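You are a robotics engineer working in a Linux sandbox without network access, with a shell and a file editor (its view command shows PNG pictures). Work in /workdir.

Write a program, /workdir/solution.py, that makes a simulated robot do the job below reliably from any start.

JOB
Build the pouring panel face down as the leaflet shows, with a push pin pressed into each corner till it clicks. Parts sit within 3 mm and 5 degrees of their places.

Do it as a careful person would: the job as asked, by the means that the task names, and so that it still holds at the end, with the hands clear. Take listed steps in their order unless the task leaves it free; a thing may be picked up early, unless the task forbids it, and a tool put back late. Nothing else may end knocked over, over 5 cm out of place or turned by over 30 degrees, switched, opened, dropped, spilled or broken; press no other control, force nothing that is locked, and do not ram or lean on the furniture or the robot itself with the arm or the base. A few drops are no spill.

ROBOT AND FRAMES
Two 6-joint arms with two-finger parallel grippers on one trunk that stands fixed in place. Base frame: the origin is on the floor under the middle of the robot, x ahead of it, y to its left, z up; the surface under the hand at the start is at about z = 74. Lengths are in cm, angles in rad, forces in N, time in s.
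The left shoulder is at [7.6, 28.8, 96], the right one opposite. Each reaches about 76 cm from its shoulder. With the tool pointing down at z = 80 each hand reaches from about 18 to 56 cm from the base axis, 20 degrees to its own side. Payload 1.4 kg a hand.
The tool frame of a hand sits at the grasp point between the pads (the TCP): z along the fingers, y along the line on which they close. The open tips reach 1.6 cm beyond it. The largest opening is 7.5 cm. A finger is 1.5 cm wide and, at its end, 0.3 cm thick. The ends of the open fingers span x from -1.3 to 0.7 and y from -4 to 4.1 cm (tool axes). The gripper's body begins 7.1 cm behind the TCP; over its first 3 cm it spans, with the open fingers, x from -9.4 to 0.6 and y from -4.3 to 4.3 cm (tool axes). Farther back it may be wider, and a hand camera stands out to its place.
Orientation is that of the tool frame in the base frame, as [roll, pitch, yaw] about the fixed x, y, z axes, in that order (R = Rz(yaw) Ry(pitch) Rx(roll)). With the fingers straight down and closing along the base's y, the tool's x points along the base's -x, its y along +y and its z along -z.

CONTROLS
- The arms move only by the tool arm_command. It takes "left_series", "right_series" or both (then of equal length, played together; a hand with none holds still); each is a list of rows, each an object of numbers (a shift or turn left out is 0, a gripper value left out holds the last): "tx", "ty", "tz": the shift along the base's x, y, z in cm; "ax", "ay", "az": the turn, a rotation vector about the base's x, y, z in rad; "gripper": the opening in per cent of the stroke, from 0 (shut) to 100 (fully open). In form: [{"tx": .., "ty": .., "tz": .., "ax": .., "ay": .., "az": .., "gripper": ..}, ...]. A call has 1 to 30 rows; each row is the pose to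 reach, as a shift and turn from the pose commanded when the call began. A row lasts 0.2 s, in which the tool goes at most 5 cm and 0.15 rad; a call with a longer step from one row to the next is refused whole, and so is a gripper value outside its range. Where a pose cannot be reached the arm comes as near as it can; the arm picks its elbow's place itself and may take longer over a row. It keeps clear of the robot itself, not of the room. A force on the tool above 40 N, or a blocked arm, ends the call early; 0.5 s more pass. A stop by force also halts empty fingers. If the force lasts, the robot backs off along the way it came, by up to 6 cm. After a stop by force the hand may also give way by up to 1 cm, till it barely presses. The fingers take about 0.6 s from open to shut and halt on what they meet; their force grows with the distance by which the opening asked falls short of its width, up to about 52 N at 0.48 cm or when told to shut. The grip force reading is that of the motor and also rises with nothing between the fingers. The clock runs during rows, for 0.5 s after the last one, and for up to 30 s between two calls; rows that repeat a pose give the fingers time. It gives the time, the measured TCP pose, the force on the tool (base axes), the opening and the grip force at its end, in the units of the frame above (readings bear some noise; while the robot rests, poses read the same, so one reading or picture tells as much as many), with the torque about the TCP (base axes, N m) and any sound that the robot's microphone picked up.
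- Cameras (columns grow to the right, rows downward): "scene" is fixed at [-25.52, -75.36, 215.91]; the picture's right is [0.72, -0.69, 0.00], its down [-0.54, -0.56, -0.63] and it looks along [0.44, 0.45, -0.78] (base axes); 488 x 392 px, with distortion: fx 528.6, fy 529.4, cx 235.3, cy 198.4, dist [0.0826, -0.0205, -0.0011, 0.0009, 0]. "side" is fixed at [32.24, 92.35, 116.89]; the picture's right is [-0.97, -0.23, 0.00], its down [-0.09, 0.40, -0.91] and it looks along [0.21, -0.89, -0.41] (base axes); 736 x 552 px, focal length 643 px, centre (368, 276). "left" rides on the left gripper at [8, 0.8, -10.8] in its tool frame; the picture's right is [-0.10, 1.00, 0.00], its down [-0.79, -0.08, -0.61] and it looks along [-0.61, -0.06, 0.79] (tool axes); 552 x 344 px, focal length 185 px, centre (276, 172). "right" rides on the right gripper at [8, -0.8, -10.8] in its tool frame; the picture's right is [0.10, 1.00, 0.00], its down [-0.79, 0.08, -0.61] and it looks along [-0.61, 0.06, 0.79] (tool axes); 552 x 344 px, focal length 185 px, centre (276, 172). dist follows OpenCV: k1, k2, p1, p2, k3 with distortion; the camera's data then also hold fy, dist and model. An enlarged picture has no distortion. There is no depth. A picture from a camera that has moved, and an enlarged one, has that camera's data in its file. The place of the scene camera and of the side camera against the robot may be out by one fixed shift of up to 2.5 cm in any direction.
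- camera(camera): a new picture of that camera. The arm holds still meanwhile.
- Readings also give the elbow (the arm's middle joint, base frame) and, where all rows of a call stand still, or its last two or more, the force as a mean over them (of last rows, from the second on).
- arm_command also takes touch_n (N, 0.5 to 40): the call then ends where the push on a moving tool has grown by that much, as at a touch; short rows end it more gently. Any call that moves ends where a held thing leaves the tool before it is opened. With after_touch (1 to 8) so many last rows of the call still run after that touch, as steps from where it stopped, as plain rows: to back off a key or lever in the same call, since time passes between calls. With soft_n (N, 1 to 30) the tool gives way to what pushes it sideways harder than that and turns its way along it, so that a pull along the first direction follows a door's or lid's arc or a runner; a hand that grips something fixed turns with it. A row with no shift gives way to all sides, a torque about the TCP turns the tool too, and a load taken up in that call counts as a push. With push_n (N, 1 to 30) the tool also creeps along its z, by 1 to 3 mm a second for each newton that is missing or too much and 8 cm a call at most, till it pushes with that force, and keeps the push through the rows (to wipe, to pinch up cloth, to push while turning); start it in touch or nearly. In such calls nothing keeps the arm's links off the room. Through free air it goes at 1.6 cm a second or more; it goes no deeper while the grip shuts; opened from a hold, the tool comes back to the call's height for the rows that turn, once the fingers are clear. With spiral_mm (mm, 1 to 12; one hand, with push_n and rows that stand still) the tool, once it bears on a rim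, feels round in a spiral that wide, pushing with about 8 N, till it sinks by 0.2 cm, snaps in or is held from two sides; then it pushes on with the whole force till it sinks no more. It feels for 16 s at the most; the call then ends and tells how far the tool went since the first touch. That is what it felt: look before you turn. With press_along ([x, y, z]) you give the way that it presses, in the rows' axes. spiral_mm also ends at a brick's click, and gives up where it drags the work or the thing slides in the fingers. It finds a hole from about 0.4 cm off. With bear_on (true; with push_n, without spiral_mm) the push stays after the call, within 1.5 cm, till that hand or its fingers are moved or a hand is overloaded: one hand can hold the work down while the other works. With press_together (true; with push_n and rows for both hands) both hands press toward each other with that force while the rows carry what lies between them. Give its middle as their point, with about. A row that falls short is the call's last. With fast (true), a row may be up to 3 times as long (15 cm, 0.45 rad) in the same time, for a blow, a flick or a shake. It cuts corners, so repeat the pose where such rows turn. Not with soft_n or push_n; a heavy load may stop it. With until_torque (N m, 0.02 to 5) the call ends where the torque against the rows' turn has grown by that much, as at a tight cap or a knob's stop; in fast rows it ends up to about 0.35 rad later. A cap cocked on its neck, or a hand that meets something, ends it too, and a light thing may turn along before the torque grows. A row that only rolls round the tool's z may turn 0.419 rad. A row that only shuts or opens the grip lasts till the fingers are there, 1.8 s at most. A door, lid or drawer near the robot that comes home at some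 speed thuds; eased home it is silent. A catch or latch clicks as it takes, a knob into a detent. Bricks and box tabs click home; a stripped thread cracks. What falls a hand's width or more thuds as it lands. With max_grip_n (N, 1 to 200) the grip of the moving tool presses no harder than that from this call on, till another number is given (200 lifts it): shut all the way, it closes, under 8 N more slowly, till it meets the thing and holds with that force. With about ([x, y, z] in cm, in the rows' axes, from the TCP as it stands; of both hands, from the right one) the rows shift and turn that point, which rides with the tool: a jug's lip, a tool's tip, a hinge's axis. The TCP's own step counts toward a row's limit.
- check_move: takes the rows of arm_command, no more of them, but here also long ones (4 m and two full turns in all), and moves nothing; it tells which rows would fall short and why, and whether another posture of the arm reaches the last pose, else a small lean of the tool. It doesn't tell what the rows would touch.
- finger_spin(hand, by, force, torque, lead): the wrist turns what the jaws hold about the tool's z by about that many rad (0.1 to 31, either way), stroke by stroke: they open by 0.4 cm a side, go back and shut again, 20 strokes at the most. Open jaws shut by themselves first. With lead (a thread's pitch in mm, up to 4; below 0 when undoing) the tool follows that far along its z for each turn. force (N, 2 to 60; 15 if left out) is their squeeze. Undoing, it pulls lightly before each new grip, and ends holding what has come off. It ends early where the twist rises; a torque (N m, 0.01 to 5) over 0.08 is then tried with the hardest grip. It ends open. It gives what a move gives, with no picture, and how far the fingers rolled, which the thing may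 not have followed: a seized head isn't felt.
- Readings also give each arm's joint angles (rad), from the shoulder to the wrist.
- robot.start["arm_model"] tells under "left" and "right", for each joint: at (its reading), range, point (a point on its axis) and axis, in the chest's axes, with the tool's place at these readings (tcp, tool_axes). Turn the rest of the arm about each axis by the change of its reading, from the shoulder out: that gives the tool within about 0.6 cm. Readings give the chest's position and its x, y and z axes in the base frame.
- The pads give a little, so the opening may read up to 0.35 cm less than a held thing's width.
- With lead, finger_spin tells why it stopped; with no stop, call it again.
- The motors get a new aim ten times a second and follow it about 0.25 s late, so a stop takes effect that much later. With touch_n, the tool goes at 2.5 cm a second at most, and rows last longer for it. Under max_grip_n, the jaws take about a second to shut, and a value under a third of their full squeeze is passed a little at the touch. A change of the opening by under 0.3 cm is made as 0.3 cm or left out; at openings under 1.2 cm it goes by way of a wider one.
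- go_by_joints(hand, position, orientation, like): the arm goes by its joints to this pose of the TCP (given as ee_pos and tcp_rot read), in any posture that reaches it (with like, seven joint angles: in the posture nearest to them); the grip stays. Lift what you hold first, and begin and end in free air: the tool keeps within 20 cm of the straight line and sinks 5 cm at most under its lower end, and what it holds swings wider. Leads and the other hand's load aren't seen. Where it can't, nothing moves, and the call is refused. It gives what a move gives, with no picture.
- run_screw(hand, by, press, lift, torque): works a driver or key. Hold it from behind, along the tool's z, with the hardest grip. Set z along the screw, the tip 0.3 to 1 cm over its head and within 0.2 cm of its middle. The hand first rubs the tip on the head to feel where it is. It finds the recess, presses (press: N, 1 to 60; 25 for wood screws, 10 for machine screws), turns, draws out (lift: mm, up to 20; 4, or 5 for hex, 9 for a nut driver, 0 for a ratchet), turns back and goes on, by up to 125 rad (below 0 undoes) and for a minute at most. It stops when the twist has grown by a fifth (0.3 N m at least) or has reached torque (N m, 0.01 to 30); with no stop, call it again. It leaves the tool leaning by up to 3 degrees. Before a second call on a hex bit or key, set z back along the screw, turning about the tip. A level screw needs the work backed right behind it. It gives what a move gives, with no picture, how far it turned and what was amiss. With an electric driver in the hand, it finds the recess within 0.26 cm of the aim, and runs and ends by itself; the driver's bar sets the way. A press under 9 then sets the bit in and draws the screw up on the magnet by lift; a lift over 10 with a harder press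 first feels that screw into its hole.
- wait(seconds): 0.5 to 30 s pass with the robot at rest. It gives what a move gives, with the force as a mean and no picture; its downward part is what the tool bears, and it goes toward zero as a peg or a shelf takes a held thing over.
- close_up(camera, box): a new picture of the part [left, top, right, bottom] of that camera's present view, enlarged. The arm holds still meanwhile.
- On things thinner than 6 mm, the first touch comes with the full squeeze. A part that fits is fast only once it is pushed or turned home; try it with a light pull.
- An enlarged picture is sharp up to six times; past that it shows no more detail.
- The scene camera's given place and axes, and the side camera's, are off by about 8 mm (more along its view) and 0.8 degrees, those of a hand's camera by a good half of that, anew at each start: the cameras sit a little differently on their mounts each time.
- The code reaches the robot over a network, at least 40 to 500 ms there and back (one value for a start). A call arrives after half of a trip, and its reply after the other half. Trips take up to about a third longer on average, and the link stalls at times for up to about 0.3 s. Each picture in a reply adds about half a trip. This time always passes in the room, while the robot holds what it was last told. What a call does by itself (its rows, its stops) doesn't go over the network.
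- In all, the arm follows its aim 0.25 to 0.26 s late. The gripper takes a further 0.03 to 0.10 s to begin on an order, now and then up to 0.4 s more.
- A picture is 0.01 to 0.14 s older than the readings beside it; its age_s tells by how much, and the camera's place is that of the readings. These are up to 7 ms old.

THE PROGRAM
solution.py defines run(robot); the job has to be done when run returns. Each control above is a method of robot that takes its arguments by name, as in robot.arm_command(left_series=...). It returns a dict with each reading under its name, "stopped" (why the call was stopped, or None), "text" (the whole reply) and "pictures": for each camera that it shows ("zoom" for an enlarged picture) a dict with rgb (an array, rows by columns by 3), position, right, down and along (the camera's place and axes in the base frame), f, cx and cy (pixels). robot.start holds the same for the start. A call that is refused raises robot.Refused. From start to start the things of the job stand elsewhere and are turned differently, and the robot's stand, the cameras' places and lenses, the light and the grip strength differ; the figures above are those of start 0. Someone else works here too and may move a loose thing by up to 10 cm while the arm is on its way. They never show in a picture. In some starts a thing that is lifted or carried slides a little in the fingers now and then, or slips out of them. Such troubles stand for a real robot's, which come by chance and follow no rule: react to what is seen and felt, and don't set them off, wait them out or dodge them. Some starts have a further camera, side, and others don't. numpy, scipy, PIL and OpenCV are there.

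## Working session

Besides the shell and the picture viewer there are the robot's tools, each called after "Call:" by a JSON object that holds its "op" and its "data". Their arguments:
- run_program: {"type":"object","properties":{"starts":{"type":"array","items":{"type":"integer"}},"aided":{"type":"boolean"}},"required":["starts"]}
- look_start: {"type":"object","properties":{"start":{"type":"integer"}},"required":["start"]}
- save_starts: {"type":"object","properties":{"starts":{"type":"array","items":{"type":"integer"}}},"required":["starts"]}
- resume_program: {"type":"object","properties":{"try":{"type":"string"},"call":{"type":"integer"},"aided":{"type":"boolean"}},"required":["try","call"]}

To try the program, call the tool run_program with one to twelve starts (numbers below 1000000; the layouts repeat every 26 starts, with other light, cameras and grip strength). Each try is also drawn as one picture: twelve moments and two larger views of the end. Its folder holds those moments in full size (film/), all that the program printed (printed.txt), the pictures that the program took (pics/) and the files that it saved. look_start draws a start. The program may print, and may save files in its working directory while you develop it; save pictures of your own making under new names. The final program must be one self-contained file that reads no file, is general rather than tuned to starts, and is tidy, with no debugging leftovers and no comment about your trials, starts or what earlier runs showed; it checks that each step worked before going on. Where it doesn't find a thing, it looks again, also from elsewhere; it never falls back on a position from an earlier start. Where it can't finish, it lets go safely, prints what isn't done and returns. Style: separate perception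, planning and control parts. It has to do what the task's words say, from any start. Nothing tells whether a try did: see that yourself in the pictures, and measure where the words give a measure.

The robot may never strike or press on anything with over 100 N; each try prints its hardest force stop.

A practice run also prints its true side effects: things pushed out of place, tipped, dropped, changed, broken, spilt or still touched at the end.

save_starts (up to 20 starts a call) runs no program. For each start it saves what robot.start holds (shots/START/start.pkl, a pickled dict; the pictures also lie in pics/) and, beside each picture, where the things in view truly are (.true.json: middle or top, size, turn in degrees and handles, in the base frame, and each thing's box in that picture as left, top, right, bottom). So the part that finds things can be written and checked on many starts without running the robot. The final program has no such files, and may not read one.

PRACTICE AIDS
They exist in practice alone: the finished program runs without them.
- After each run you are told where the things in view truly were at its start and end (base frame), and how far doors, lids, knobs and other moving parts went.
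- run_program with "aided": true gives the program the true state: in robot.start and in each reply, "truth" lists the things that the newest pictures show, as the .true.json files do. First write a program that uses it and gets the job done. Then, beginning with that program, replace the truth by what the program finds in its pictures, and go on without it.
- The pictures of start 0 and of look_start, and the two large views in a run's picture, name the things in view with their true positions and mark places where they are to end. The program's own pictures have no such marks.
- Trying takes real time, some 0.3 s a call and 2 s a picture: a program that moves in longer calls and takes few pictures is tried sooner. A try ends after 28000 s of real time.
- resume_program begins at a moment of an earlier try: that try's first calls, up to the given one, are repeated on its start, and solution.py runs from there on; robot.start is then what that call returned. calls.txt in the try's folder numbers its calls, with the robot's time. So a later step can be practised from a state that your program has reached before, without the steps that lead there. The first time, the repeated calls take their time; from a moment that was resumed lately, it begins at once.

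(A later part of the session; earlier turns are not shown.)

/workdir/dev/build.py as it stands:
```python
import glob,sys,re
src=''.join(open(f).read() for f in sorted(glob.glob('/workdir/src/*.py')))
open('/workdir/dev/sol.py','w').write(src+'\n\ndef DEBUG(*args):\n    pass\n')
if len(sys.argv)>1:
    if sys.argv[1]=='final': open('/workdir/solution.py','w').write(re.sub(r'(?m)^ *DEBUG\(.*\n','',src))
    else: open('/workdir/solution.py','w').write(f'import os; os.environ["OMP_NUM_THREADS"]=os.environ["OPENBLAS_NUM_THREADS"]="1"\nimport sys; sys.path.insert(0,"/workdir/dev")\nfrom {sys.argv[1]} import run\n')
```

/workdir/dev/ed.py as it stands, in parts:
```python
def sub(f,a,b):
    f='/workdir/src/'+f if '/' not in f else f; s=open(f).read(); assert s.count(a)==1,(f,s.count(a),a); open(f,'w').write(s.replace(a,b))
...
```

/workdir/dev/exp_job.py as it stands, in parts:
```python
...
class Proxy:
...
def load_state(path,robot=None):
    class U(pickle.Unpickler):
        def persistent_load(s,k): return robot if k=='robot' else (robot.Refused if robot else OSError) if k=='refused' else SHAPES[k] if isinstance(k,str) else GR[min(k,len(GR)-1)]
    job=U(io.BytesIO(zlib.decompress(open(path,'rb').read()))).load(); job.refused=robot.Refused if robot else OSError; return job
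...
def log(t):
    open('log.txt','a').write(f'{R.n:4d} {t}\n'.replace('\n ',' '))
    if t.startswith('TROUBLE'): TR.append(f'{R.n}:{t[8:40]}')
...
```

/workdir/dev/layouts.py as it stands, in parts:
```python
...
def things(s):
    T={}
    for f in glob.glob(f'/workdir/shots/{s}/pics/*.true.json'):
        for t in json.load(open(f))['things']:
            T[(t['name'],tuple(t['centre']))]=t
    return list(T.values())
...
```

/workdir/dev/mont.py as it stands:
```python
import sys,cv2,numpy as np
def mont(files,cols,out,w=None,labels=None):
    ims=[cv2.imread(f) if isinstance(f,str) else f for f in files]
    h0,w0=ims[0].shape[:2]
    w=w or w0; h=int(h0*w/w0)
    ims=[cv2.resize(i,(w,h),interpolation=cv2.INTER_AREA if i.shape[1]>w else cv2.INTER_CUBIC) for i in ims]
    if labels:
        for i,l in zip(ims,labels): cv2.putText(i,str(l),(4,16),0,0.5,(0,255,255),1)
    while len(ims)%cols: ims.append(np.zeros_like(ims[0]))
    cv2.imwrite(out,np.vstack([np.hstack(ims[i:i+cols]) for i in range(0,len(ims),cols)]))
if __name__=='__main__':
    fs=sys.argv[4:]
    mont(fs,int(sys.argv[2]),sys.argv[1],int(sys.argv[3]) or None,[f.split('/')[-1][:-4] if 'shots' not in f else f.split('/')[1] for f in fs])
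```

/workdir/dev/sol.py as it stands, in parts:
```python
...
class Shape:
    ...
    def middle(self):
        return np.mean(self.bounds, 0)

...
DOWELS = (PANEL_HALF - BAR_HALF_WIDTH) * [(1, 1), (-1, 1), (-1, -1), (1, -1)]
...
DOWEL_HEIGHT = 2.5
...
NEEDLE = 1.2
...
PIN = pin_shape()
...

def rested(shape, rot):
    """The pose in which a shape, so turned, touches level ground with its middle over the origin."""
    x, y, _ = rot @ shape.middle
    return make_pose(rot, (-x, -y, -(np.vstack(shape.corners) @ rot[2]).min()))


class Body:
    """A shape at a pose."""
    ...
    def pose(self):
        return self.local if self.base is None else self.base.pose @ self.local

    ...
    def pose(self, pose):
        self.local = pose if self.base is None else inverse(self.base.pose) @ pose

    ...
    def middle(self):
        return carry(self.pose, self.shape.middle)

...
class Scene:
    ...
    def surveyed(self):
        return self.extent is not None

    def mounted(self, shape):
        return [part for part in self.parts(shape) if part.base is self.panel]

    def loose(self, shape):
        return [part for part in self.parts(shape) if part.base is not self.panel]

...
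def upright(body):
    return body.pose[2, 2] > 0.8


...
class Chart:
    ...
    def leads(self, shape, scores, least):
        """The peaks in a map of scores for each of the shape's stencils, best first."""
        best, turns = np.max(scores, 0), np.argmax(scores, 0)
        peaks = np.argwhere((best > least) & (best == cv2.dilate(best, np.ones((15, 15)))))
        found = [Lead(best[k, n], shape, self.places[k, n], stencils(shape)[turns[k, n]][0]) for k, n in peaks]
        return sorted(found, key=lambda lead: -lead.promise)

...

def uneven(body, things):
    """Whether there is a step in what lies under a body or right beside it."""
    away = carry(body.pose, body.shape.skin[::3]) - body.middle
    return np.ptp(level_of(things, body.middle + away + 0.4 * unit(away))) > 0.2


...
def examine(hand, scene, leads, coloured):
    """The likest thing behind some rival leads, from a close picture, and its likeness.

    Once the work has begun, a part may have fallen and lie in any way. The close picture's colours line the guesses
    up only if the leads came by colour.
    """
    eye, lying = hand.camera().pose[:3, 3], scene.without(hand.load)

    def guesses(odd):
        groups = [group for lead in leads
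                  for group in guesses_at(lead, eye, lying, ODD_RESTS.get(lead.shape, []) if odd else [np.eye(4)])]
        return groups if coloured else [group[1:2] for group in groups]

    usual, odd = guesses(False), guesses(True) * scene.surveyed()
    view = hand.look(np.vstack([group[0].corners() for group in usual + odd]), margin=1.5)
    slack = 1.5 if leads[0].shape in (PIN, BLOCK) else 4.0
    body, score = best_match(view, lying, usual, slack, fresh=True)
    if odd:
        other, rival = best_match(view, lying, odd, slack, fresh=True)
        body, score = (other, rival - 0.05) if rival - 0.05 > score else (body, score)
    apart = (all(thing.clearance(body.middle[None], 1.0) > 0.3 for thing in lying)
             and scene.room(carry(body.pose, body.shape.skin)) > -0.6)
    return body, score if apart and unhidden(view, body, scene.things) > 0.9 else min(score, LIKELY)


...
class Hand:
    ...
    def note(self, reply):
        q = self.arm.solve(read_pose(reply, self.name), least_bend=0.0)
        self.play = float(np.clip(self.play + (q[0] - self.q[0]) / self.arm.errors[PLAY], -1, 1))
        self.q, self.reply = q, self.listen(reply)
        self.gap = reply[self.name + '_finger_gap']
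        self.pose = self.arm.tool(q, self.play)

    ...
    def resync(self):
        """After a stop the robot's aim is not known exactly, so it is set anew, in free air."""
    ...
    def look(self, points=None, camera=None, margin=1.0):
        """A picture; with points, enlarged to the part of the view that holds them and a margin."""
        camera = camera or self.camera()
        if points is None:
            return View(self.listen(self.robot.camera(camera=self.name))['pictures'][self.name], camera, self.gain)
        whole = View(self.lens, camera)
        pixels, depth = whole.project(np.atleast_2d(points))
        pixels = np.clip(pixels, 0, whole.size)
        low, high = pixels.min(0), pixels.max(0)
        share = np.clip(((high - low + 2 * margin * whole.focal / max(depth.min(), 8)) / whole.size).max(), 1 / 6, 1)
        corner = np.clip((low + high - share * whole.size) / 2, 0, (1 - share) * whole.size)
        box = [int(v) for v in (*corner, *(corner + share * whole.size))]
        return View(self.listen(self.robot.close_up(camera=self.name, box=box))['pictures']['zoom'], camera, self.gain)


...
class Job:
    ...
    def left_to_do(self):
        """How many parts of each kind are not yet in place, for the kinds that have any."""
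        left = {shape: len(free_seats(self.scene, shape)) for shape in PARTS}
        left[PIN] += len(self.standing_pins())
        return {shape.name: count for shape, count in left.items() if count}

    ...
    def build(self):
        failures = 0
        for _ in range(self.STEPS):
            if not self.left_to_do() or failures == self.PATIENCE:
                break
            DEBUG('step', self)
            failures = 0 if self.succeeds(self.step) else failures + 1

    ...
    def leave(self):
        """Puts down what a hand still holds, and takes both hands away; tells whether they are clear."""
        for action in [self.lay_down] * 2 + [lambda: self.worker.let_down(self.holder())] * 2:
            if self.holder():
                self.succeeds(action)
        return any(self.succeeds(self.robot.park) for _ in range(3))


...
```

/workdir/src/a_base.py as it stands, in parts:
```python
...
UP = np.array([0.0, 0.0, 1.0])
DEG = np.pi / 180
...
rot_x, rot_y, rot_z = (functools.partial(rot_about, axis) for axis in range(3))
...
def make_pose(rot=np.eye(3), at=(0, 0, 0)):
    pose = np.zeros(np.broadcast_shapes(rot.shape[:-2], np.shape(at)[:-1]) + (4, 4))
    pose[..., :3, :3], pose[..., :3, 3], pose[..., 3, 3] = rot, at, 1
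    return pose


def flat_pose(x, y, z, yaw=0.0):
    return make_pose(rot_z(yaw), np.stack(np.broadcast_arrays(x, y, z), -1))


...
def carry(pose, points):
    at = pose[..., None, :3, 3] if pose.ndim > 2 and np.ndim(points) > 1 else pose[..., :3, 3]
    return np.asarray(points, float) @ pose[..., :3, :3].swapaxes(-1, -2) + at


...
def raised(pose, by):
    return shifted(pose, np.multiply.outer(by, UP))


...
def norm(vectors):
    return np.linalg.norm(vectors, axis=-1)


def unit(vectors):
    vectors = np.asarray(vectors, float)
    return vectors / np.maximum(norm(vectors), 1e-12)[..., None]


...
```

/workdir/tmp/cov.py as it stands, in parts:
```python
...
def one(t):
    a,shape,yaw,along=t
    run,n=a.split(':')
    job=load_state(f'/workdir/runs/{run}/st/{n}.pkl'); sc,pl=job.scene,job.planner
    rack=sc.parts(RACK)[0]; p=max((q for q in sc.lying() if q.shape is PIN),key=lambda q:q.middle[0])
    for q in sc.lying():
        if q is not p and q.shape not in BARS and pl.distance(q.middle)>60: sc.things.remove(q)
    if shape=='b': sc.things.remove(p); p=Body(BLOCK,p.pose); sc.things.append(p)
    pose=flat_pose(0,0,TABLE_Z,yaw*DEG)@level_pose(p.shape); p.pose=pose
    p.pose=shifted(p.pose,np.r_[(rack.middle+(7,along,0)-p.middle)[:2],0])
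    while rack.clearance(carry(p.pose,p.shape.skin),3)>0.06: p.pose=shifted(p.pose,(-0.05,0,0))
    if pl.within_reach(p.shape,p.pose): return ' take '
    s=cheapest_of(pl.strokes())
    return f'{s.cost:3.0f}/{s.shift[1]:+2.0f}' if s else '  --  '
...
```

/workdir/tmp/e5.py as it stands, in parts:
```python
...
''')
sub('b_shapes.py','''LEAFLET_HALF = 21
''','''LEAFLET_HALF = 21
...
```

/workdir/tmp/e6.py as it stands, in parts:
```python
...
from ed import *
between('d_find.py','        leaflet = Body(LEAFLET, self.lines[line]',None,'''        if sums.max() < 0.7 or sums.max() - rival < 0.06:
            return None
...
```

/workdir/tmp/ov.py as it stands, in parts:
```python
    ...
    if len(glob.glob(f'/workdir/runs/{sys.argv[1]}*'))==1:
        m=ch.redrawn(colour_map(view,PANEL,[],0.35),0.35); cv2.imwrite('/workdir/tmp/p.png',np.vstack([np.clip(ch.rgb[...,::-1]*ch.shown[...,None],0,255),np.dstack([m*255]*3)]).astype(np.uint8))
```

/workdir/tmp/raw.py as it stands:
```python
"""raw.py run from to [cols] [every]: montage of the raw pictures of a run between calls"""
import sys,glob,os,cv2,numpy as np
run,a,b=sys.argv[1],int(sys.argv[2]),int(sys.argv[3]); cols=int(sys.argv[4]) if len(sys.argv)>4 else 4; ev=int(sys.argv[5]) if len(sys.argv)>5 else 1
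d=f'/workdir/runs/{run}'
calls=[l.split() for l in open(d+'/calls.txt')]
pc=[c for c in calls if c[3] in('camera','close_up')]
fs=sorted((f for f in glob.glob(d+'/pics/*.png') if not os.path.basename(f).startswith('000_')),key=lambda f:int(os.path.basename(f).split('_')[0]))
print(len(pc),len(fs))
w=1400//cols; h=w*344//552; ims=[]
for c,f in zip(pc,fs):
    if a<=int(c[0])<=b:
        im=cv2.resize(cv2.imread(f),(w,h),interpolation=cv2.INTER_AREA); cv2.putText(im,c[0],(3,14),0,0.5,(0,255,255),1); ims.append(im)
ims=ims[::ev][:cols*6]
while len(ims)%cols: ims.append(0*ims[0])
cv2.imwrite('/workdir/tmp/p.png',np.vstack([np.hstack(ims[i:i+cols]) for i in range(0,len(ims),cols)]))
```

```bash
cd /workdir && cat > tmp/rawl.py <<'E'
"""rawl.py run cols call call ...: chosen raw pictures"""
import sys,glob,os,cv2,numpy as np
run,cols=sys.argv[1],int(sys.argv[2]); want=sys.argv[3:]
d=f'/workdir/runs/{run}'
calls=[l.split() for l in open(d+'/calls.txt')]
pc=[c for c in calls if c[3] in('camera','close_up')]
fs=sorted((f for f in glob.glob(d+'/pics/*.png') if not os.path.basename(f).startswith('000_')),key=lambda f:int(os.path.basename(f).split('_')[0]))
w=1400//cols; h=w*344//552; ims=[]
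for c,f in zip(pc,fs):
    if c[0] in want:
        print(c[0],f)
        im=cv2.resize(cv2.imread(f),(w,h),interpolation=cv2.INTER_CUBIC); cv2.putText(im,c[0],(3,14),0,0.5,(0,255,255),1); ims.append(im)
while len(ims)%cols: ims.append(0*ims[0])
cv2.imwrite('/workdir/tmp/p.png',np.vstack([np.hstack(ims[i:i+cols]) for i in range(0,len(ims),cols)]))
E
python3 tmp/rawl.py 071_start262 2 973 979 1010 1017 1231 1247
```

```text
973 /workdir/runs/071_start262/pics/1034_zoom.png
979 /workdir/runs/071_start262/pics/1040_zoom.png
1010 /workdir/runs/071_start262/pics/1071_zoom.png
1017 /workdir/runs/071_start262/pics/1078_zoom.png
1231 /workdir/runs/071_start262/pics/1297_zoom.png
1247 /workdir/runs/071_start262/pics/1313_zoom.png
```

View /workdir/tmp/p.png

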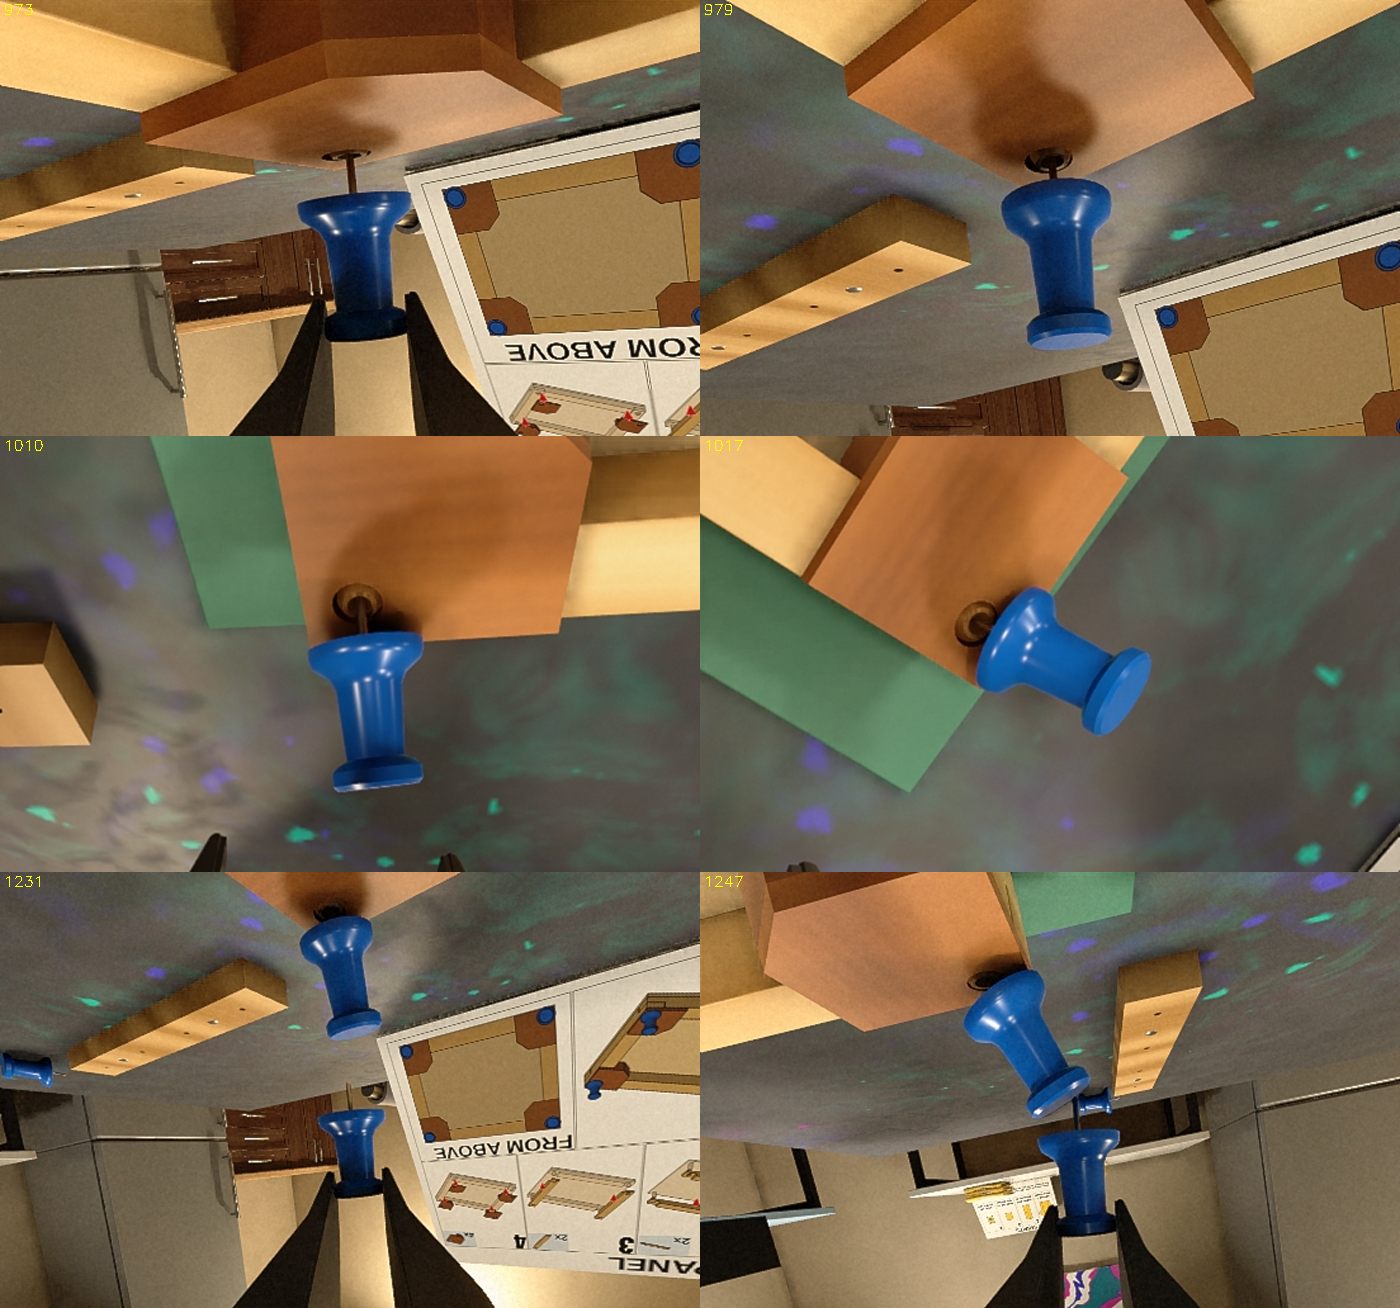

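```bash
cd /workdir && python3 tmp/raw.py 071_start262 1443 1535 4 1
```

```text
457 457
```

View /workdir/tmp/p.png

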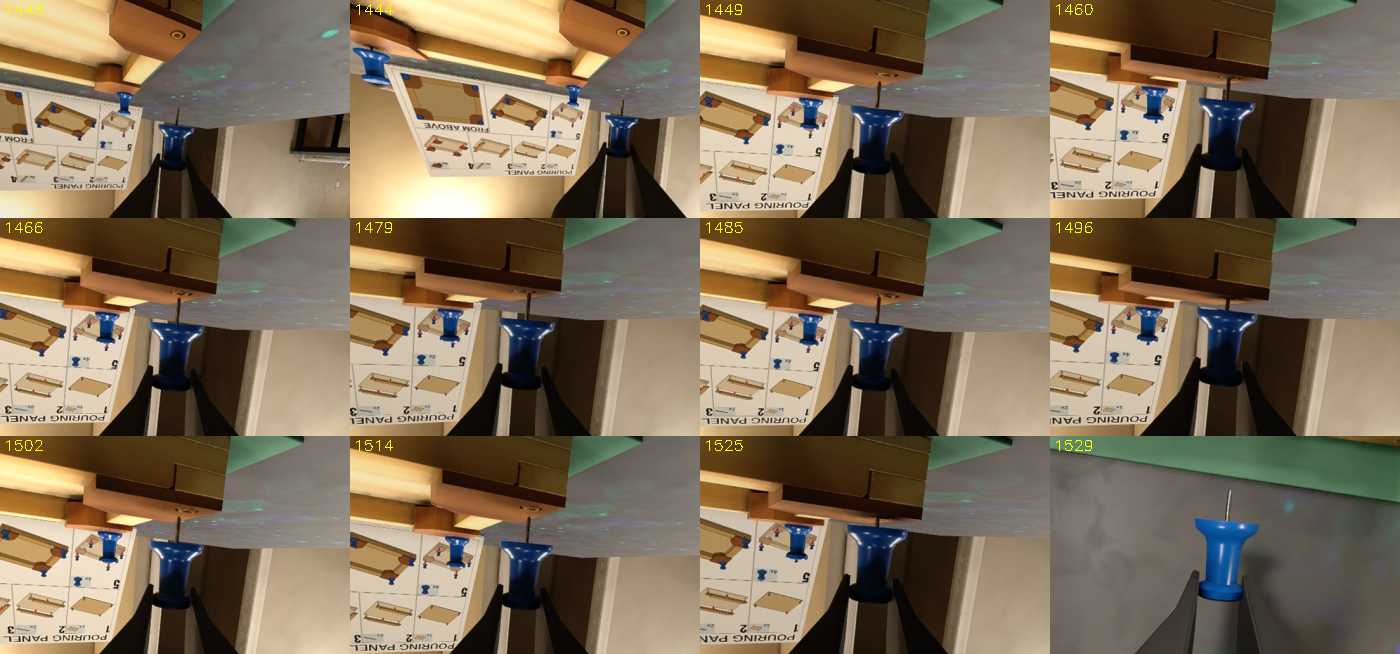

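```bash
cd /workdir && python3 tmp/raw.py 071_start262 690 800 4 1; sed -n 700,790p runs/071_start262/calls.txt | awk '{printf "%s:%s ", $1,substr($4,1,1)}'; ls runs/071_start262/pics | grep -E "^(07[5-9]|15[0-3])" | head -30; cat runs/071_start262/pics/1034_zoom.json
```

```text
457 457
700:a 701:a 702:a 703:a 704:a 705:a 706:a 707:a 708:c 709:a 710:a 711:c 712:c 713:a 714:a 715:a 716:c 717:a 718:a 719:a 720:a 721:a 722:a 723:a 724:a 725:a 726:a 727:a 728:a 729:c 730:a 731:a 732:a 733:a 734:a 735:c 736:a 737:a 738:a 739:a 740:a 741:a 742:a 743:a 744:a 745:a 746:a 747:a 748:a 749:a 750:a 751:a 752:a 753:c 754:a 755:a 756:a 757:a 758:a 759:c 760:a 761:a 762:a 763:a 764:a 765:a 766:a 767:a 768:a 769:a 770:a 771:a 772:a 773:a 774:c 775:a 776:a 777:a 778:a 779:c 780:a 781:a 782:a 783:a 784:a 785:a 786:a 787:a 788:a 789:a 790:a 075_zoom.json
075_zoom.png
076_zoom.json
076_zoom.png
077_zoom.json
077_zoom.png
078_zoom.json
078_zoom.png
079_zoom.json
079_zoom.png
1504_zoom.json
1504_zoom.png
1512_zoom.json
1512_zoom.png
1513_zoom.json
1513_zoom.png
1518_zoom.json
1518_zoom.png
1529_zoom.json
1529_zoom.png
1535_zoom.json
1535_zoom.png
{"position": [44.97, 4.16, 79.46], "right": [0.5485, 0.8323, 0.0796], "down": [-0.0948, -0.0327, 0.995], "along": [0.8308, -0.5534, 0.061], "f": 488.8, "cx": 289.2, "cy": 293.7, "age_s": 0.033}
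```

View /workdir/tmp/p.png

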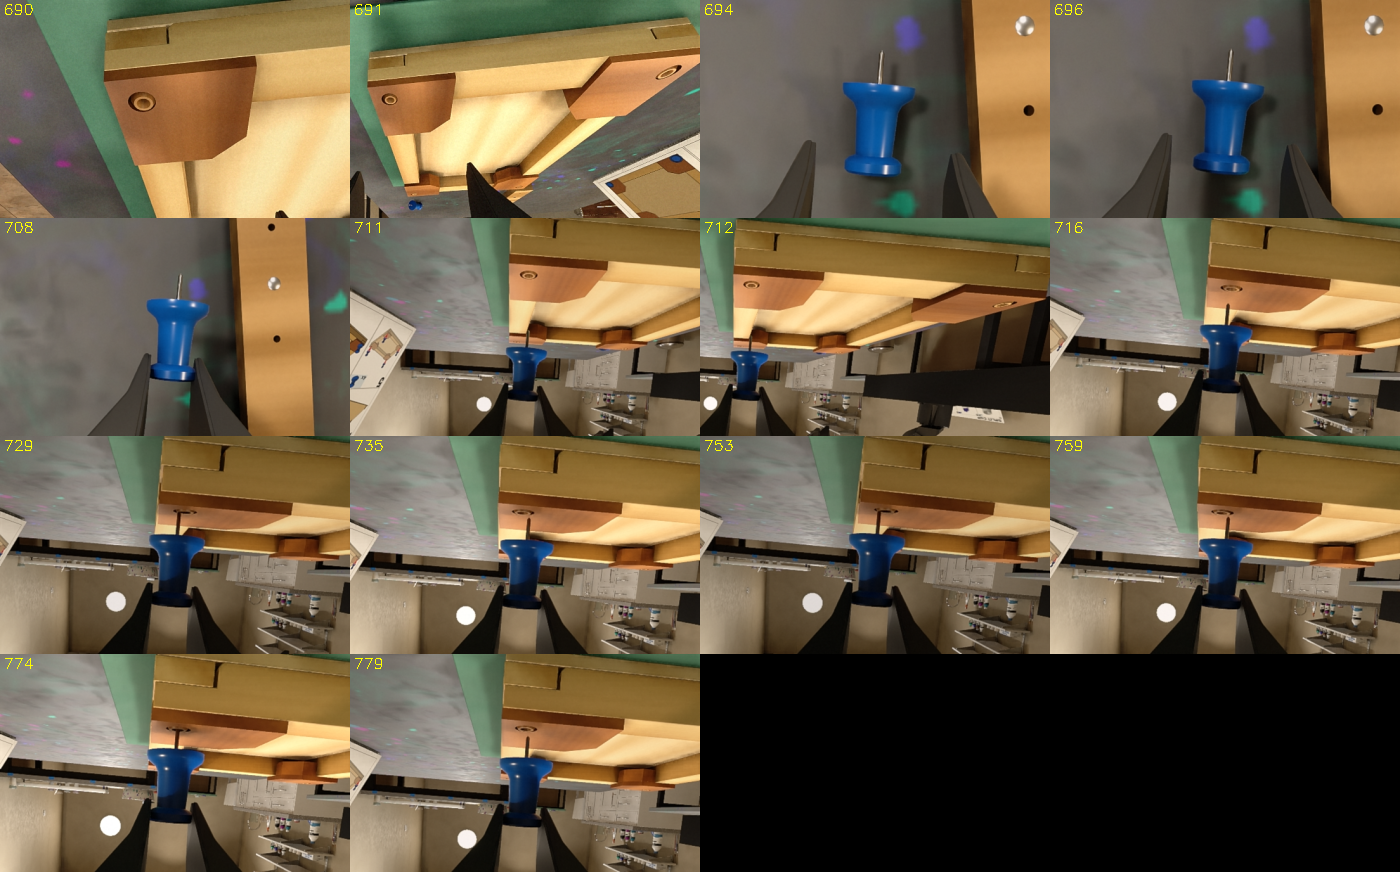

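```bash
cd /workdir && cat dev/ed.py && python3 - <<'E'
import sys; sys.path.insert(0,'dev')
from ed import sub
sub('b_shapes','''def rested(shape, rot):''','''def leaning_pin(top, yaw):
    """A pin that has tipped over toward yaw, with its needle still in the mouth of the dowel that ends at top."""
    return flat_pose(*top - 0.3 * UP, yaw) @ make_pose(rot_y(33 * DEG)) @ make_pose(at=NEEDLE * UP)


def rested(shape, rot):''')
sub('d_find','''    return body.pose[2, 2] > 0.8
''','''    return body.pose[2, 2] > 0.6
''')
sub('d_find','''def uneven(body, things):''','''def guesses_in_dowels(lead, eye, panel):
    """Groups of guesses at a pin that leans in a dowel near the line of sight to a lead."""
    tops = carry(panel.pose, np.c_[DOWELS, np.full(4, DOWEL_HEIGHT)])
    near = (norm(np.cross(tops + 1.5 * UP - eye, unit(lead.place - eye))) < 3) & (lead.shape is PIN)
    return [[Body(PIN, leaning_pin(top, yaw * DEG)) for yaw in group]
            for top in tops[near] for group in np.arange(0, 360, 15).reshape(6, 4)]


def uneven(body, things):''')
sub('d_find','''    usual, odd = guesses(False), guesses(True) * scene.surveyed()
''','''    usual, odd = guesses(False), (guesses(True) + guesses_in_dowels(leads[0], eye, scene.panel)) * scene.surveyed()
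''')
E
python3 dev/build.py exp_job
```

```text
def sub(f,a,b):
    f='/workdir/src/'+f if '/' not in f else f; s=open(f).read(); assert s.count(a)==1,(f,s.count(a),a); open(f,'w').write(s.replace(a,b))
def between(f,a,b,new):
    f='/workdir/src/'+f if '/' not in f else f; s=open(f).read(); assert s.count(a)==1,(f,s.count(a),a); i=s.index(a); j=len(s) if b is None else s.index(b,i); open(f,'w').write(s[:i]+new+s[j:])
Traceback (most recent call last):
  File "<stdin>", line 3, in <module>
  File "/workdir/dev/ed.py", line 2, in sub
    f='/workdir/src/'+f if '/' not in f else f; s=open(f).read(); assert s.count(a)==1,(f,s.count(a),a); open(f,'w').write(s.replace(a,b))
                                                  ~~~~^^^
FileNotFoundError: [Errno 2] No such file or directory: '/workdir/src/b_shapes'
```

```bash
cd /workdir && python3 - <<'E'
import sys; sys.path.insert(0,'dev')
from ed import sub
sub('b_shapes.py','''def rested(shape, rot):''','''def leaning_pin(top, yaw):
    """A pin that has tipped over toward yaw, with its needle still in the mouth of the dowel that ends at top."""
    return flat_pose(*top - 0.3 * UP, yaw) @ make_pose(rot_y(33 * DEG)) @ make_pose(at=NEEDLE * UP)


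def rested(shape, rot):''')
sub('d_find.py','''    return body.pose[2, 2] > 0.8
''','''    return body.pose[2, 2] > 0.6
''')
sub('d_find.py','''def uneven(body, things):''','''def guesses_in_dowels(lead, eye, panel):
    """Groups of guesses at a pin that leans in a dowel near the line of sight to a lead."""
    tops = carry(panel.pose, np.c_[DOWELS, np.full(4, DOWEL_HEIGHT)])
    near = (norm(np.cross(tops + 1.5 * UP - eye, unit(lead.place - eye))) < 3) & (lead.shape is PIN)
    return [[Body(PIN, leaning_pin(top, yaw * DEG)) for yaw in group]
            for top in tops[near] for group in np.arange(0, 360, 15).reshape(6, 4)]


def uneven(body, things):''')
sub('d_find.py','''    usual, odd = guesses(False), guesses(True) * scene.surveyed()
''','''    usual, odd = guesses(False), (guesses(True) + guesses_in_dowels(leads[0], eye, scene.panel)) * scene.surveyed()
''')
E
python3 dev/build.py exp_job
```

```text
(no output)
```

Call:
{"op": "run_program", "data": {"starts": [262,265,266,267,268,269]}}

```text
start 262: the program ran to its end; ended at 1610 s after 1047 calls; force stops 0; side effects: none; picture: runs/072_start262/film.png
truly, at the start (base frame, cm): long bar middle [51.4, 27.4, 75.0], turned 4.0 degrees; short bar middle [43.9, -14.9, 75.0], turned 0.0 degrees; long bar middle [44.1, 32.9, 75.0], turned 3.0 degrees; short bar middle [47.9, -32.2, 75.0], turned 64.0 degrees; corner block middle [61.6, 40.9, 74.9], turned -149.0 degrees; corner block middle [43.6, 54.8, 74.9], turned 65.0 degrees; corner block middle [33.6, -28.7, 74.9], turned 109.0 degrees; corner block middle [65.9, -42.2, 74.9], turned 102.0 degrees; blue push pin middle [71.1, -16.2, 75.2], turned -154.0 degrees; blue push pin middle [63.9, -2.4, 75.2], turned 150.0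 degrees; blue push pin middle [72.2, -22.4, 75.2], turned -144.0 degrees; blue push pin middle [58.4, -38.5, 75.2], turned -99.0 degrees; birch panel middle [47.0, 7.0, 75.9], turned -90.0 degrees
truly, at the end (base frame, cm): long bar middle [56.2, 6.9, 75.9], turned -90.0 degrees; short bar middle [47.2, -4.6, 75.9], turned 0.0 degrees; long bar middle [38.2, 6.9, 75.9], turned -90.0 degrees; short bar middle [47.2, 18.5, 75.9], turned -180.0 degrees; corner block middle [39.8, 16.9, 76.4], turned 90.0 degrees; corner block middle [54.6, 16.9, 76.4], turned 0.0 degrees; corner block middle [39.8, -3.0, 76.4], turned -180.0 degrees; corner block middle [54.6, -3.0, 76.4], turned -89.0 degrees; blue push pin middle [38.3, -4.6, 78.4], turned 33.0 degrees; blue push pin middle [56.2, -4.5, 78.4], turned 99.0 degrees; blue push pin middle [56.1, 18.5, 78.4], turned -129.0 degrees; blue push pin middle [38.3, 18.5, 78.4], turned 180.0 degrees
LEFT {} real 1027 troubles ['241:a short bar is not where it was', '401:a push pin is not where it was']

start 265: the program ran to its end; ended at 1175 s after 902 calls; force stops 0; side effects: none; picture: runs/072_start265/film.png
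truly, at the start (base frame, cm): long bar middle [56.7, 43.8, 75.0], turned -84.0 degrees; short bar middle [28.6, -16.7, 75.0], turned -90.0 degrees; long bar middle [34.0, 60.4, 75.0], turned 76.0 degrees; short bar middle [34.2, -1.5, 75.0], turned 2.0 degrees; corner block middle [44.0, 61.9, 74.9], turned 126.0 degrees; corner block middle [37.1, 39.8, 74.9], turned -66.0 degrees; corner block middle [35.6, -17.8, 74.9], turned -165.0 degrees; corner block middle [45.4, -11.8, 74.9], turned 158.0 degrees; blue push pin middle [50.9, -12.1, 75.2], turned 169.0 degrees; blue push pin middle [61.0, 18.9, 75.2], turned 15.0 degrees; blue push pin middle [45.0, -27.9, 75.2], turned -143.0 degrees; blue push pin middle [62.8, 0.9, 75.2], turned -147.0 degrees
truly, at the end (base frame, cm): long bar middle [33.1, 17.0, 75.9], turned -90.0 degrees; short bar middle [42.1, 5.4, 75.9], turned 0.0 degrees; long bar middle [51.1, 16.9, 75.9], turned -90.0 degrees; short bar middle [42.2, 28.5, 75.9], turned 0.0 degrees; corner block middle [49.5, 26.9, 76.4], turned 0.0 degrees; corner block middle [49.5, 7.0, 76.4], turned -89.0 degrees; corner block middle [34.7, 26.9, 76.4], turned 90.0 degrees; corner block middle [34.7, 7.0, 76.4], turned 180.0 degrees; blue push pin middle [33.1, 5.5, 78.4], turned -50.0 degrees; blue push pin middle [33.1, 28.5, 78.4], turned -174.0 degrees; blue push pin middle [51.0, 5.4, 78.4], turned -178.0 degrees; blue push pin middle [51.1, 28.4, 78.4], turned 139.0 degrees
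LEFT {} real 780 troubles ['137:a long bar is not where it was']

start 266: the program ran to its end; ended at 1420 s after 980 calls; force stops 0; side effects: none; picture: runs/072_start266/film.png
truly, at the start (base frame, cm): long bar middle [31.6, 60.3, 75.0], turned 78.0 degrees; short bar middle [32.7, -29.9, 75.0], turned 147.0 degrees; long bar middle [44.9, 38.4, 75.0], turned -23.0 degrees; short bar middle [40.7, -10.2, 75.0], turned 61.0 degrees; corner block middle [57.1, 59.2, 74.9], turned 114.0 degrees; corner block middle [22.4, 37.9, 74.9], turned 79.0 degrees; corner block middle [29.3, -6.5, 74.9], turned -178.0 degrees; corner block middle [47.3, -28.0, 74.9], turned 61.0 degrees; blue push pin middle [56.4, 3.8, 75.2], turned 71.0 degrees; blue push pin middle [55.8, 15.7, 75.2], turned 120.0 degrees; blue push pin middle [60.4, -13.9, 75.2], turned -166.0 degrees; blue push pin middle [55.1, -22.0, 75.2], turned 26.0 degrees; birch panel middle [37.0, 17.0, 75.9], turned -90.0 degrees; panel leaflet middle [71.7, 19.2, 87.3], turned -86.0 degrees
truly, at the end (base frame, cm): long bar middle [46.1, 17.2, 75.9], turned -90.0 degrees; short bar middle [37.1, 5.6, 75.9], turned -180.0 degrees; long bar middle [28.1, 17.1, 75.9], turned -90.0 degrees; short bar middle [37.1, 28.6, 75.9], turned -180.0 degrees; corner block middle [44.5, 7.2, 76.4], turned -90.0 degrees; corner block middle [29.7, 27.0, 76.4], turned 90.0 degrees; corner block middle [44.5, 27.1, 76.4], turned 0.0 degrees; corner block middle [29.8, 7.2, 76.4], turned -180.0 degrees; blue push pin middle [46.0, 28.7, 78.4], turned 69.0 degrees; blue push pin middle [28.2, 5.6, 78.4], turned 56.0 degrees; blue push pin middle [46.1, 5.7, 78.5], turned -168.0 degrees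; blue push pin middle [28.1, 28.6, 78.4], turned -106.0 degrees; birch panel middle [37.1, 17.1, 75.9], turned -90.0 degrees
LEFT {} real 921 troubles ['204:the right arm was stopped: stopp', '387:a corner block is not where it w']

start 267: the program ran to its end; ended at 1232 s after 894 calls; force stops 0; side effects: none; picture: runs/072_start267/film.png
truly, at the start (base frame, cm): long bar middle [40.6, 32.5, 75.0], turned -177.0 degrees; short bar middle [32.9, -9.5, 75.0], turned 1.0 degrees; long bar middle [37.5, 42.7, 75.0], turned -11.0 degrees; short bar middle [34.5, -14.8, 75.0], turned -1.0 degrees; corner block middle [29.5, 54.5, 74.9], turned 65.0 degrees; corner block middle [39.5, 54.9, 74.9], turned -14.0 degrees; corner block middle [37.6, -31.3, 74.9], turned -41.0 degrees; corner block middle [24.2, -21.0, 74.9], turned -94.0 degrees; blue push pin middle [40.3, -4.4, 75.3], turned -38.0 degrees; blue push pin middle [57.0, 1.9, 75.2], turned -94.0 degrees; blue push pin middle [52.2, 12.4, 75.2], turned -137.0 degrees; blue push pin middle [55.9, -17.5, 75.2], turned -120.0 degrees; birch panel middle [37.0, 12.0, 75.9], turned -90.0 degrees
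truly, at the end (base frame, cm): long bar middle [28.1, 12.2, 75.9], turned 89.0 degrees; short bar middle [37.2, 23.6, 75.9], turned -1.0 degrees; long bar middle [46.1, 12.0, 75.9], turned -91.0 degrees; short bar middle [37.0, 0.6, 75.9], turned -1.0 degrees; corner block middle [44.4, 2.1, 76.4], turned -90.0 degrees; corner block middle [44.6, 22.0, 76.4], turned -1.0 degrees; corner block middle [29.8, 22.0, 76.4], turned 88.0 degrees; corner block middle [29.6, 2.3, 76.4], turned 179.0 degrees; blue push pin middle [28.3, 23.7, 78.4], turned 135.0 degrees; blue push pin middle [46.2, 23.5, 78.4], turned -111.0 degrees; blue push pin middle [46.0, 0.5, 78.4], turned -156.0 degrees; blue push pin middle [28.1, 0.7, 78.4], turned 88.0 degrees
LEFT {} real 833 troubles ['816:a push pin is not where it was']

start 268: the program ran to its end; ended at 1215 s after 937 calls; force stops 0; side effects: none; picture: runs/072_start268/film.png
truly, at the start (base frame, cm): long bar middle [50.2, 34.1, 75.0], turned -2.0 degrees; short bar middle [60.3, 9.4, 75.0], turned -95.0 degrees; long bar middle [24.0, 44.7, 75.0], turned -86.0 degrees; short bar middle [41.9, -16.9, 75.0], turned -1.0 degrees; corner block middle [41.3, 43.1, 74.9], turned -98.0 degrees; corner block middle [61.5, 44.6, 74.9], turned 57.0 degrees; corner block middle [50.0, -10.0, 74.9], turned -95.0 degrees; corner block middle [29.0, -34.1, 74.9], turned -101.0 degrees; blue push pin middle [25.1, -2.6, 75.2], turned -126.0 degrees; blue push pin middle [63.2, -22.3, 75.2], turned 9.0 degrees; blue push pin middle [45.2, -34.8, 75.2], turned 178.0 degrees; blue push pin middle [26.1, -8.5, 75.2], turned 76.0 degrees; birch panel middle [42.0, 12.0, 75.9], turned -90.0 degrees
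truly, at the end (base frame, cm): long bar middle [50.8, 12.4, 75.9], turned -91.0 degrees; short bar middle [42.1, 24.1, 75.9], turned -1.0 degrees; long bar middle [32.9, 12.9, 75.9], turned 88.0 degrees; short bar middle [41.6, 1.1, 75.9], turned -1.0 degrees; corner block middle [49.0, 2.5, 76.4], turned -91.0 degrees; corner block middle [49.4, 22.4, 76.4], turned -1.0 degrees; corner block middle [34.2, 2.9, 76.4], turned 179.0 degrees; corner block middle [34.8, 22.7, 76.4], turned 89.0 degrees; blue push pin middle [32.6, 1.3, 78.4], turned -76.0 degrees; blue push pin middle [51.1, 23.9, 78.4], turned -115.0 degrees; blue push pin middle [50.5, 0.9, 78.4], turned 171.0 degrees; blue push pin middle [33.2, 24.3, 78.4], turned -168.0 degrees
LEFT {} real 822 troubles ['303:a short bar is not where it was']

start 269: the program ran to its end; ended at 1744 s after 1188 calls; force stops 0; side effects: none; picture: runs/072_start269/film.png
truly, at the start (base frame, cm): long bar middle [57.8, 28.4, 75.0], turned 14.0 degrees; short bar middle [45.1, -12.1, 75.0], turned -1.0 degrees; long bar middle [33.0, 39.9, 75.0], turned -95.0 degrees; short bar middle [45.6, -22.4, 75.0], turned 5.0 degrees; corner block middle [57.0, 41.5, 74.9], turned 160.0 degrees; corner block middle [44.0, 40.2, 74.9], turned 158.0 degrees; corner block middle [42.8, -31.0, 74.9], turned 75.0 degrees; corner block middle [34.0, -40.9, 74.9], turned 101.0 degrees; blue push pin middle [30.9, -13.4, 75.2], turned -169.0 degrees; blue push pin middle [76.8, -21.1, 75.2], turned -26.0 degrees; blue push pin middle [66.9, -2.5, 75.2], turned -8.0 degrees; blue push pin middle [68.7, -25.7, 75.2], turned -101.0 degrees; birch panel middle [47.0, 7.0, 75.9], turned -90.0 degrees
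truly, at the end (base frame, cm): long bar middle [56.0, 6.9, 75.9], turned -91.0 degrees; short bar middle [46.8, -4.5, 75.9], turned -1.0 degrees; long bar middle [38.0, 7.1, 75.9], turned 89.0 degrees; short bar middle [47.1, 18.5, 75.9], turned -1.0 degrees; corner block middle [39.7, 17.0, 76.4], turned 89.0 degrees; corner block middle [54.5, 16.8, 76.4], turned -1.0 degrees; corner block middle [54.2, -3.0, 76.4], turned -91.0 degrees; corner block middle [39.6, -2.8, 76.4], turned 179.0 degrees; blue push pin middle [55.8, -4.6, 78.4], turned -155.0 degrees; blue push pin middle [56.1, 18.4, 78.4], turned -107.0 degrees; blue push pin middle [38.0, -4.4, 78.4], turned 137.0 degrees; blue push pin middle [38.2, 18.6, 78.4], turned -177.0 degrees
LEFT {} real 1163 troubles ['610:the short bar does not go on its', '1149:a push pin is not to be seen on ']
```

```bash
cd /workdir; grep -nE "mount push|entry|plunged|down |seen|set |TROUBLE| press" runs/072_start262/log.txt | awk -F: '{print $2}' | awk '$1>690' | cut -c1-130 | head -70; ls runs/072_start262/st | sort -n | tr '\n' ' '; cat dev/xp.py | head -30
```

```text
 691   seen [[0.01, 0.17, 0.39]]
 695   down [[-0.01, 0.18, 0.25]] [-1.8, 0.0, 4.2]
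 696   seen [[0.05, 0.31, 0.28]]
 716 mount push pin left cost 0.1 from [34. 27. 80.] to [56. -4. 77.] relay False q [ 0.43  1.03  1.3  -0.02  0.88 -0.45]
 719   seen [[0.21, 0.15, 6.28]]
 722   seen [[-0.06, 0.18, 1.88]]
 733   entry [[-0.09, -0.0, 1.44]] joint 1 way [-0.31  0.15 -1.  ] aside [ 0. -0.  0.]
 738   plunged [[-0.0, 0.01, 1.04]]
 739   down [[-0.02, -0.02, 0.99]]
 740   seen [[0.01, -0.1, 1.02]]
 741   down [[0.04, -0.1, 0.95]]
 742   seen [[0.01, -0.1, 1.0]]
 745   set [[0.02, -0.13, 0.95]]
 749 press
 804 mount push pin right cost 0.1 from [ 54. -17.  80.] to [55. 19. 77.] relay False q [ 0.81  1.21  0.93 -0.05  1.7   0.05]
 808   seen [[0.2, 0.42, 6.82]]
 813   seen [[-0.28, -0.08, 1.91]]
 816   entry [[-0.01, -0.02, 1.44]] joint 1 way [-0.18 -0.19 -1.  ] aside [ 0. -0.  0.]
 821   plunged [[-0.04, -0.01, 0.96]]
 822   down [[-0.01, 0.03, 0.92]]
 823   seen [[-0.0, -0.04, 0.94]]
 826   set [[-0.01, 0.08, 0.87]]
 830 press
 878 mount push pin left cost 1.9 from [ 36. -11.  80.] to [38. -4. 77.] relay False q [ 1.    0.68  1.95 -0.14  2.35  0.71]
 881   seen [[0.22, -0.07, 4.79]]
 884   seen [[-0.01, -0.05, 2.14]]
 887   entry [[0.01, -0.03, 1.39]] joint 1 way [-0.24  0.39 -1.  ] aside [ 0. -0.  0.]
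 892   plunged [[0.13, 0.11, 0.93]]
 894   down [[0.15, 0.07, 0.82]]
 895   seen [[0.09, 0.04, 0.86]]
 898   set [[0.13, 0.03, 0.93]]
 902 press
 985 mount push pin right cost 1.9 from [ 47. -13.  80.] to [38. 19. 77.] relay False q [1.2  1.02 1.17 0.37 2.52 0.94]
 988   seen [[0.33, 0.08, 6.33]]
 992   seen [[-0.06, -0.23, 1.74]]
 999   entry [[-0.04, -0.1, 1.36]] joint 1 way [-0.11 -0.29 -1.  ] aside [ 0. -0.  0.]
1004   plunged [[-0.03, -0.01, 0.99]]
1006   down [[-0.02, -0.01, 0.92]]
1007   seen [[0.1, -0.03, 0.99]]
1010   set [[0.07, 0.01, 0.97]]
1014 press
0.pkl 81.pkl 98.pkl 127.pkl 141.pkl 157.pkl 183.pkl 199.pkl 238.pkl 241.pkl 264.pkl 289.pkl 305.pkl 315.pkl 331.pkl 342.pkl 363.pkl 374.pkl 390.pkl 401.pkl 421.pkl 431.pkl 448.pkl 483.pkl 500.pkl 536.pkl 558.pkl 597.pkl 612.pkl 649.pkl 667.pkl 701.pkl 716.pkl 749.pkl 788.pkl 804.pkl 830.pkl 860.pkl 878.pkl 902.pkl 936.pkl 955.pkl 966.pkl 985.pkl 1014.pkl """helpers for experiments"""
import sys; sys.path.insert(0,'/workdir/dev')
from sol import *
import sol,pickle,viz,time
from mont import mont
np.set_printoptions(suppress=True,linewidth=200,precision=2)
IMS=[]
def show(view,fitted,scene,label=''):
    im=viz.draw(view,fitted,scene); im=cv2.resize(im,(552,344)); cv2.putText(im,str(label),(4,16),0,.5,(0,255,255),1); IMS.append(im)
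def save(name="m.png",cols=3): IMS and mont(list(IMS),cols,name,1400//cols)
def hands(robot,start):
    A=pickle.load(open('/workdir/tmp/arms.pkl','rb')); H={}
    base=pickle.load(open(f'/workdir/shots/{start}/start.pkl','rb')); now=robot.start; robot.start=base
    for n in ('left','right'):
        H[n]=h=Hand(robot,n); h.arm.errors=A[start,n].errors; h.note(now); h.aim=h.goal=h.q
    return H
def park(h): h.follow([h.arm.solve(tool_pose([22,-52*h.arm.side,100],-.9*h.arm.side))])
def go(h,M,**k): h.follow([h.arm.motors_for(M)],**k)
def side(robot,pt,w=4,cam='side',label=''):
    p=robot.start['pictures'][cam] if cam in robot.start.get('pictures',{}) else robot.camera(camera=cam)['pictures'][cam]
    v=View(p,Camera(picture_pose(p))); u,d=v.project(np.array(pt,float)); s=max(w*v.focal/d,v.size[0]/24)
    b=np.r_[np.clip(u-[s,s*.623],0,v.size-1),np.clip(u+[s,s*.623],0,v.size-1)]
    z=robot.close_up(camera=cam,box=[int(x) for x in b])['pictures']['zoom']; im=cv2.resize(z['rgb'][...,::-1].copy(),(552,344)); cv2.putText(im,str(label),(4,16),0,.5,(0,255,255),1); IMS.append(im)
def rep(h,tag=''):
    r=h.reply; extra=[l for l in r['text'].split('\n') if not l.startswith(('left_','right_','clock','chest')) and 'allow a turn' not in l]
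    print(tag,'pos',h.pose[:3,3],'gap',h.gap,'grip',r[h.name+'_finger_force'],'F',r[h.name+'_force'],'lag',(h.aim-h.q)*1000,extra)
KP=np.array([80,80,75,10,10,10.])
def jac(h): return step_between(h.arm.frames(h.q)[-1],h.arm.frames(h.q+1e-4*np.eye(6))[-1])/1e-4
def lag_for(h,F,at=None):
    r=(np.zeros(3) if at is None else h.pose[:3,:3]@at)/100; F=np.array(F,float)
```

```bash
cd /workdir && cat > dev/exp_lean.py <<'E'
"""goes on from the leaning pin of 071_start262, with the calibration of 072_start262"""
import exp_job as E
from xp import *
import traceback
def run(robot):
    R=E.R=E.Proxy(robot); t0=time.time(); R.n=1009
    job=E.load_state('/workdir/runs/072_start262/st/860.pkl',R); sc=job.scene
    for h in job.robot.hands:
        h.note(robot.start); h.load=None; h.resync()
    job.robot.out=list(job.robot.hands)
    for p in sc.loose(PIN): sc.things.remove(p)
    p=min(sc.mounted(PIN),key=lambda p:p.middle[1]); p.local=raised(p.local,0.85); sc.doubted=p
    try:
        job.build(); job.leave()
    except KeyboardInterrupt: pass
    except Exception: E.log(traceback.format_exc()); print(traceback.format_exc()[-300:])
    print('LEFT',job.left_to_do(),'real',round(time.time()-t0),'troubles',E.TR)
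E
python3 dev/build.py exp_lean
```

```text
(no output)
```

Call:
{"op": "resume_program", "data": {"try": "071_start262", "call": 1009}}

```text
start 262: the program ran to its end; ended at 1939 s after 229 calls; force stops 0; side effects: none; picture: runs/073_start262/film.png
truly, at the start (base frame, cm): long bar middle [51.4, 27.4, 75.0], turned 4.0 degrees; short bar middle [43.9, -14.9, 75.0], turned 0.0 degrees; long bar middle [44.1, 32.9, 75.0], turned 3.0 degrees; short bar middle [47.9, -32.2, 75.0], turned 64.0 degrees; corner block middle [61.6, 40.9, 74.9], turned -149.0 degrees; corner block middle [43.6, 54.8, 74.9], turned 65.0 degrees; corner block middle [33.6, -28.7, 74.9], turned 109.0 degrees; corner block middle [65.9, -42.2, 74.9], turned 102.0 degrees; blue push pin middle [71.1, -16.2, 75.2], turned -154.0 degrees; blue push pin middle [63.9, -2.4, 75.2], turned 150.0 degrees; blue push pin middle [72.2, -22.4, 75.2], turned -144.0 degrees; blue push pin middle [58.4, -38.5, 75.2], turned -99.0 degrees; birch panel middle [47.0, 7.0, 75.9], turned -90.0 degrees
truly, at the end (base frame, cm): long bar middle [56.2, 7.5, 75.9], turned -89.0 degrees; short bar middle [47.0, 18.9, 75.9], turned 1.0 degrees; long bar middle [38.2, 7.2, 75.9], turned -89.0 degrees; short bar middle [47.4, -4.2, 75.9], turned 1.0 degrees; corner block middle [39.7, 17.2, 76.4], turned 91.0 degrees; corner block middle [54.5, 17.5, 76.4], turned 0.0 degrees; corner block middle [40.0, -2.7, 76.4], turned -179.0 degrees; corner block middle [54.7, -2.5, 76.4], turned -89.0 degrees; blue push pin middle [38.1, 18.8, 78.4], turned -25.0 degrees; blue push pin middle [38.5, -4.3, 78.4], turned -113.0 degrees; blue push pin middle [56.4, -4.0, 78.4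], turned 88.0 degrees; blue push pin middle [58.4, -38.5, 75.2], turned -99.0 degrees
LEFT {} real 240 troubles ['1015:a push pin is not where it was']
```

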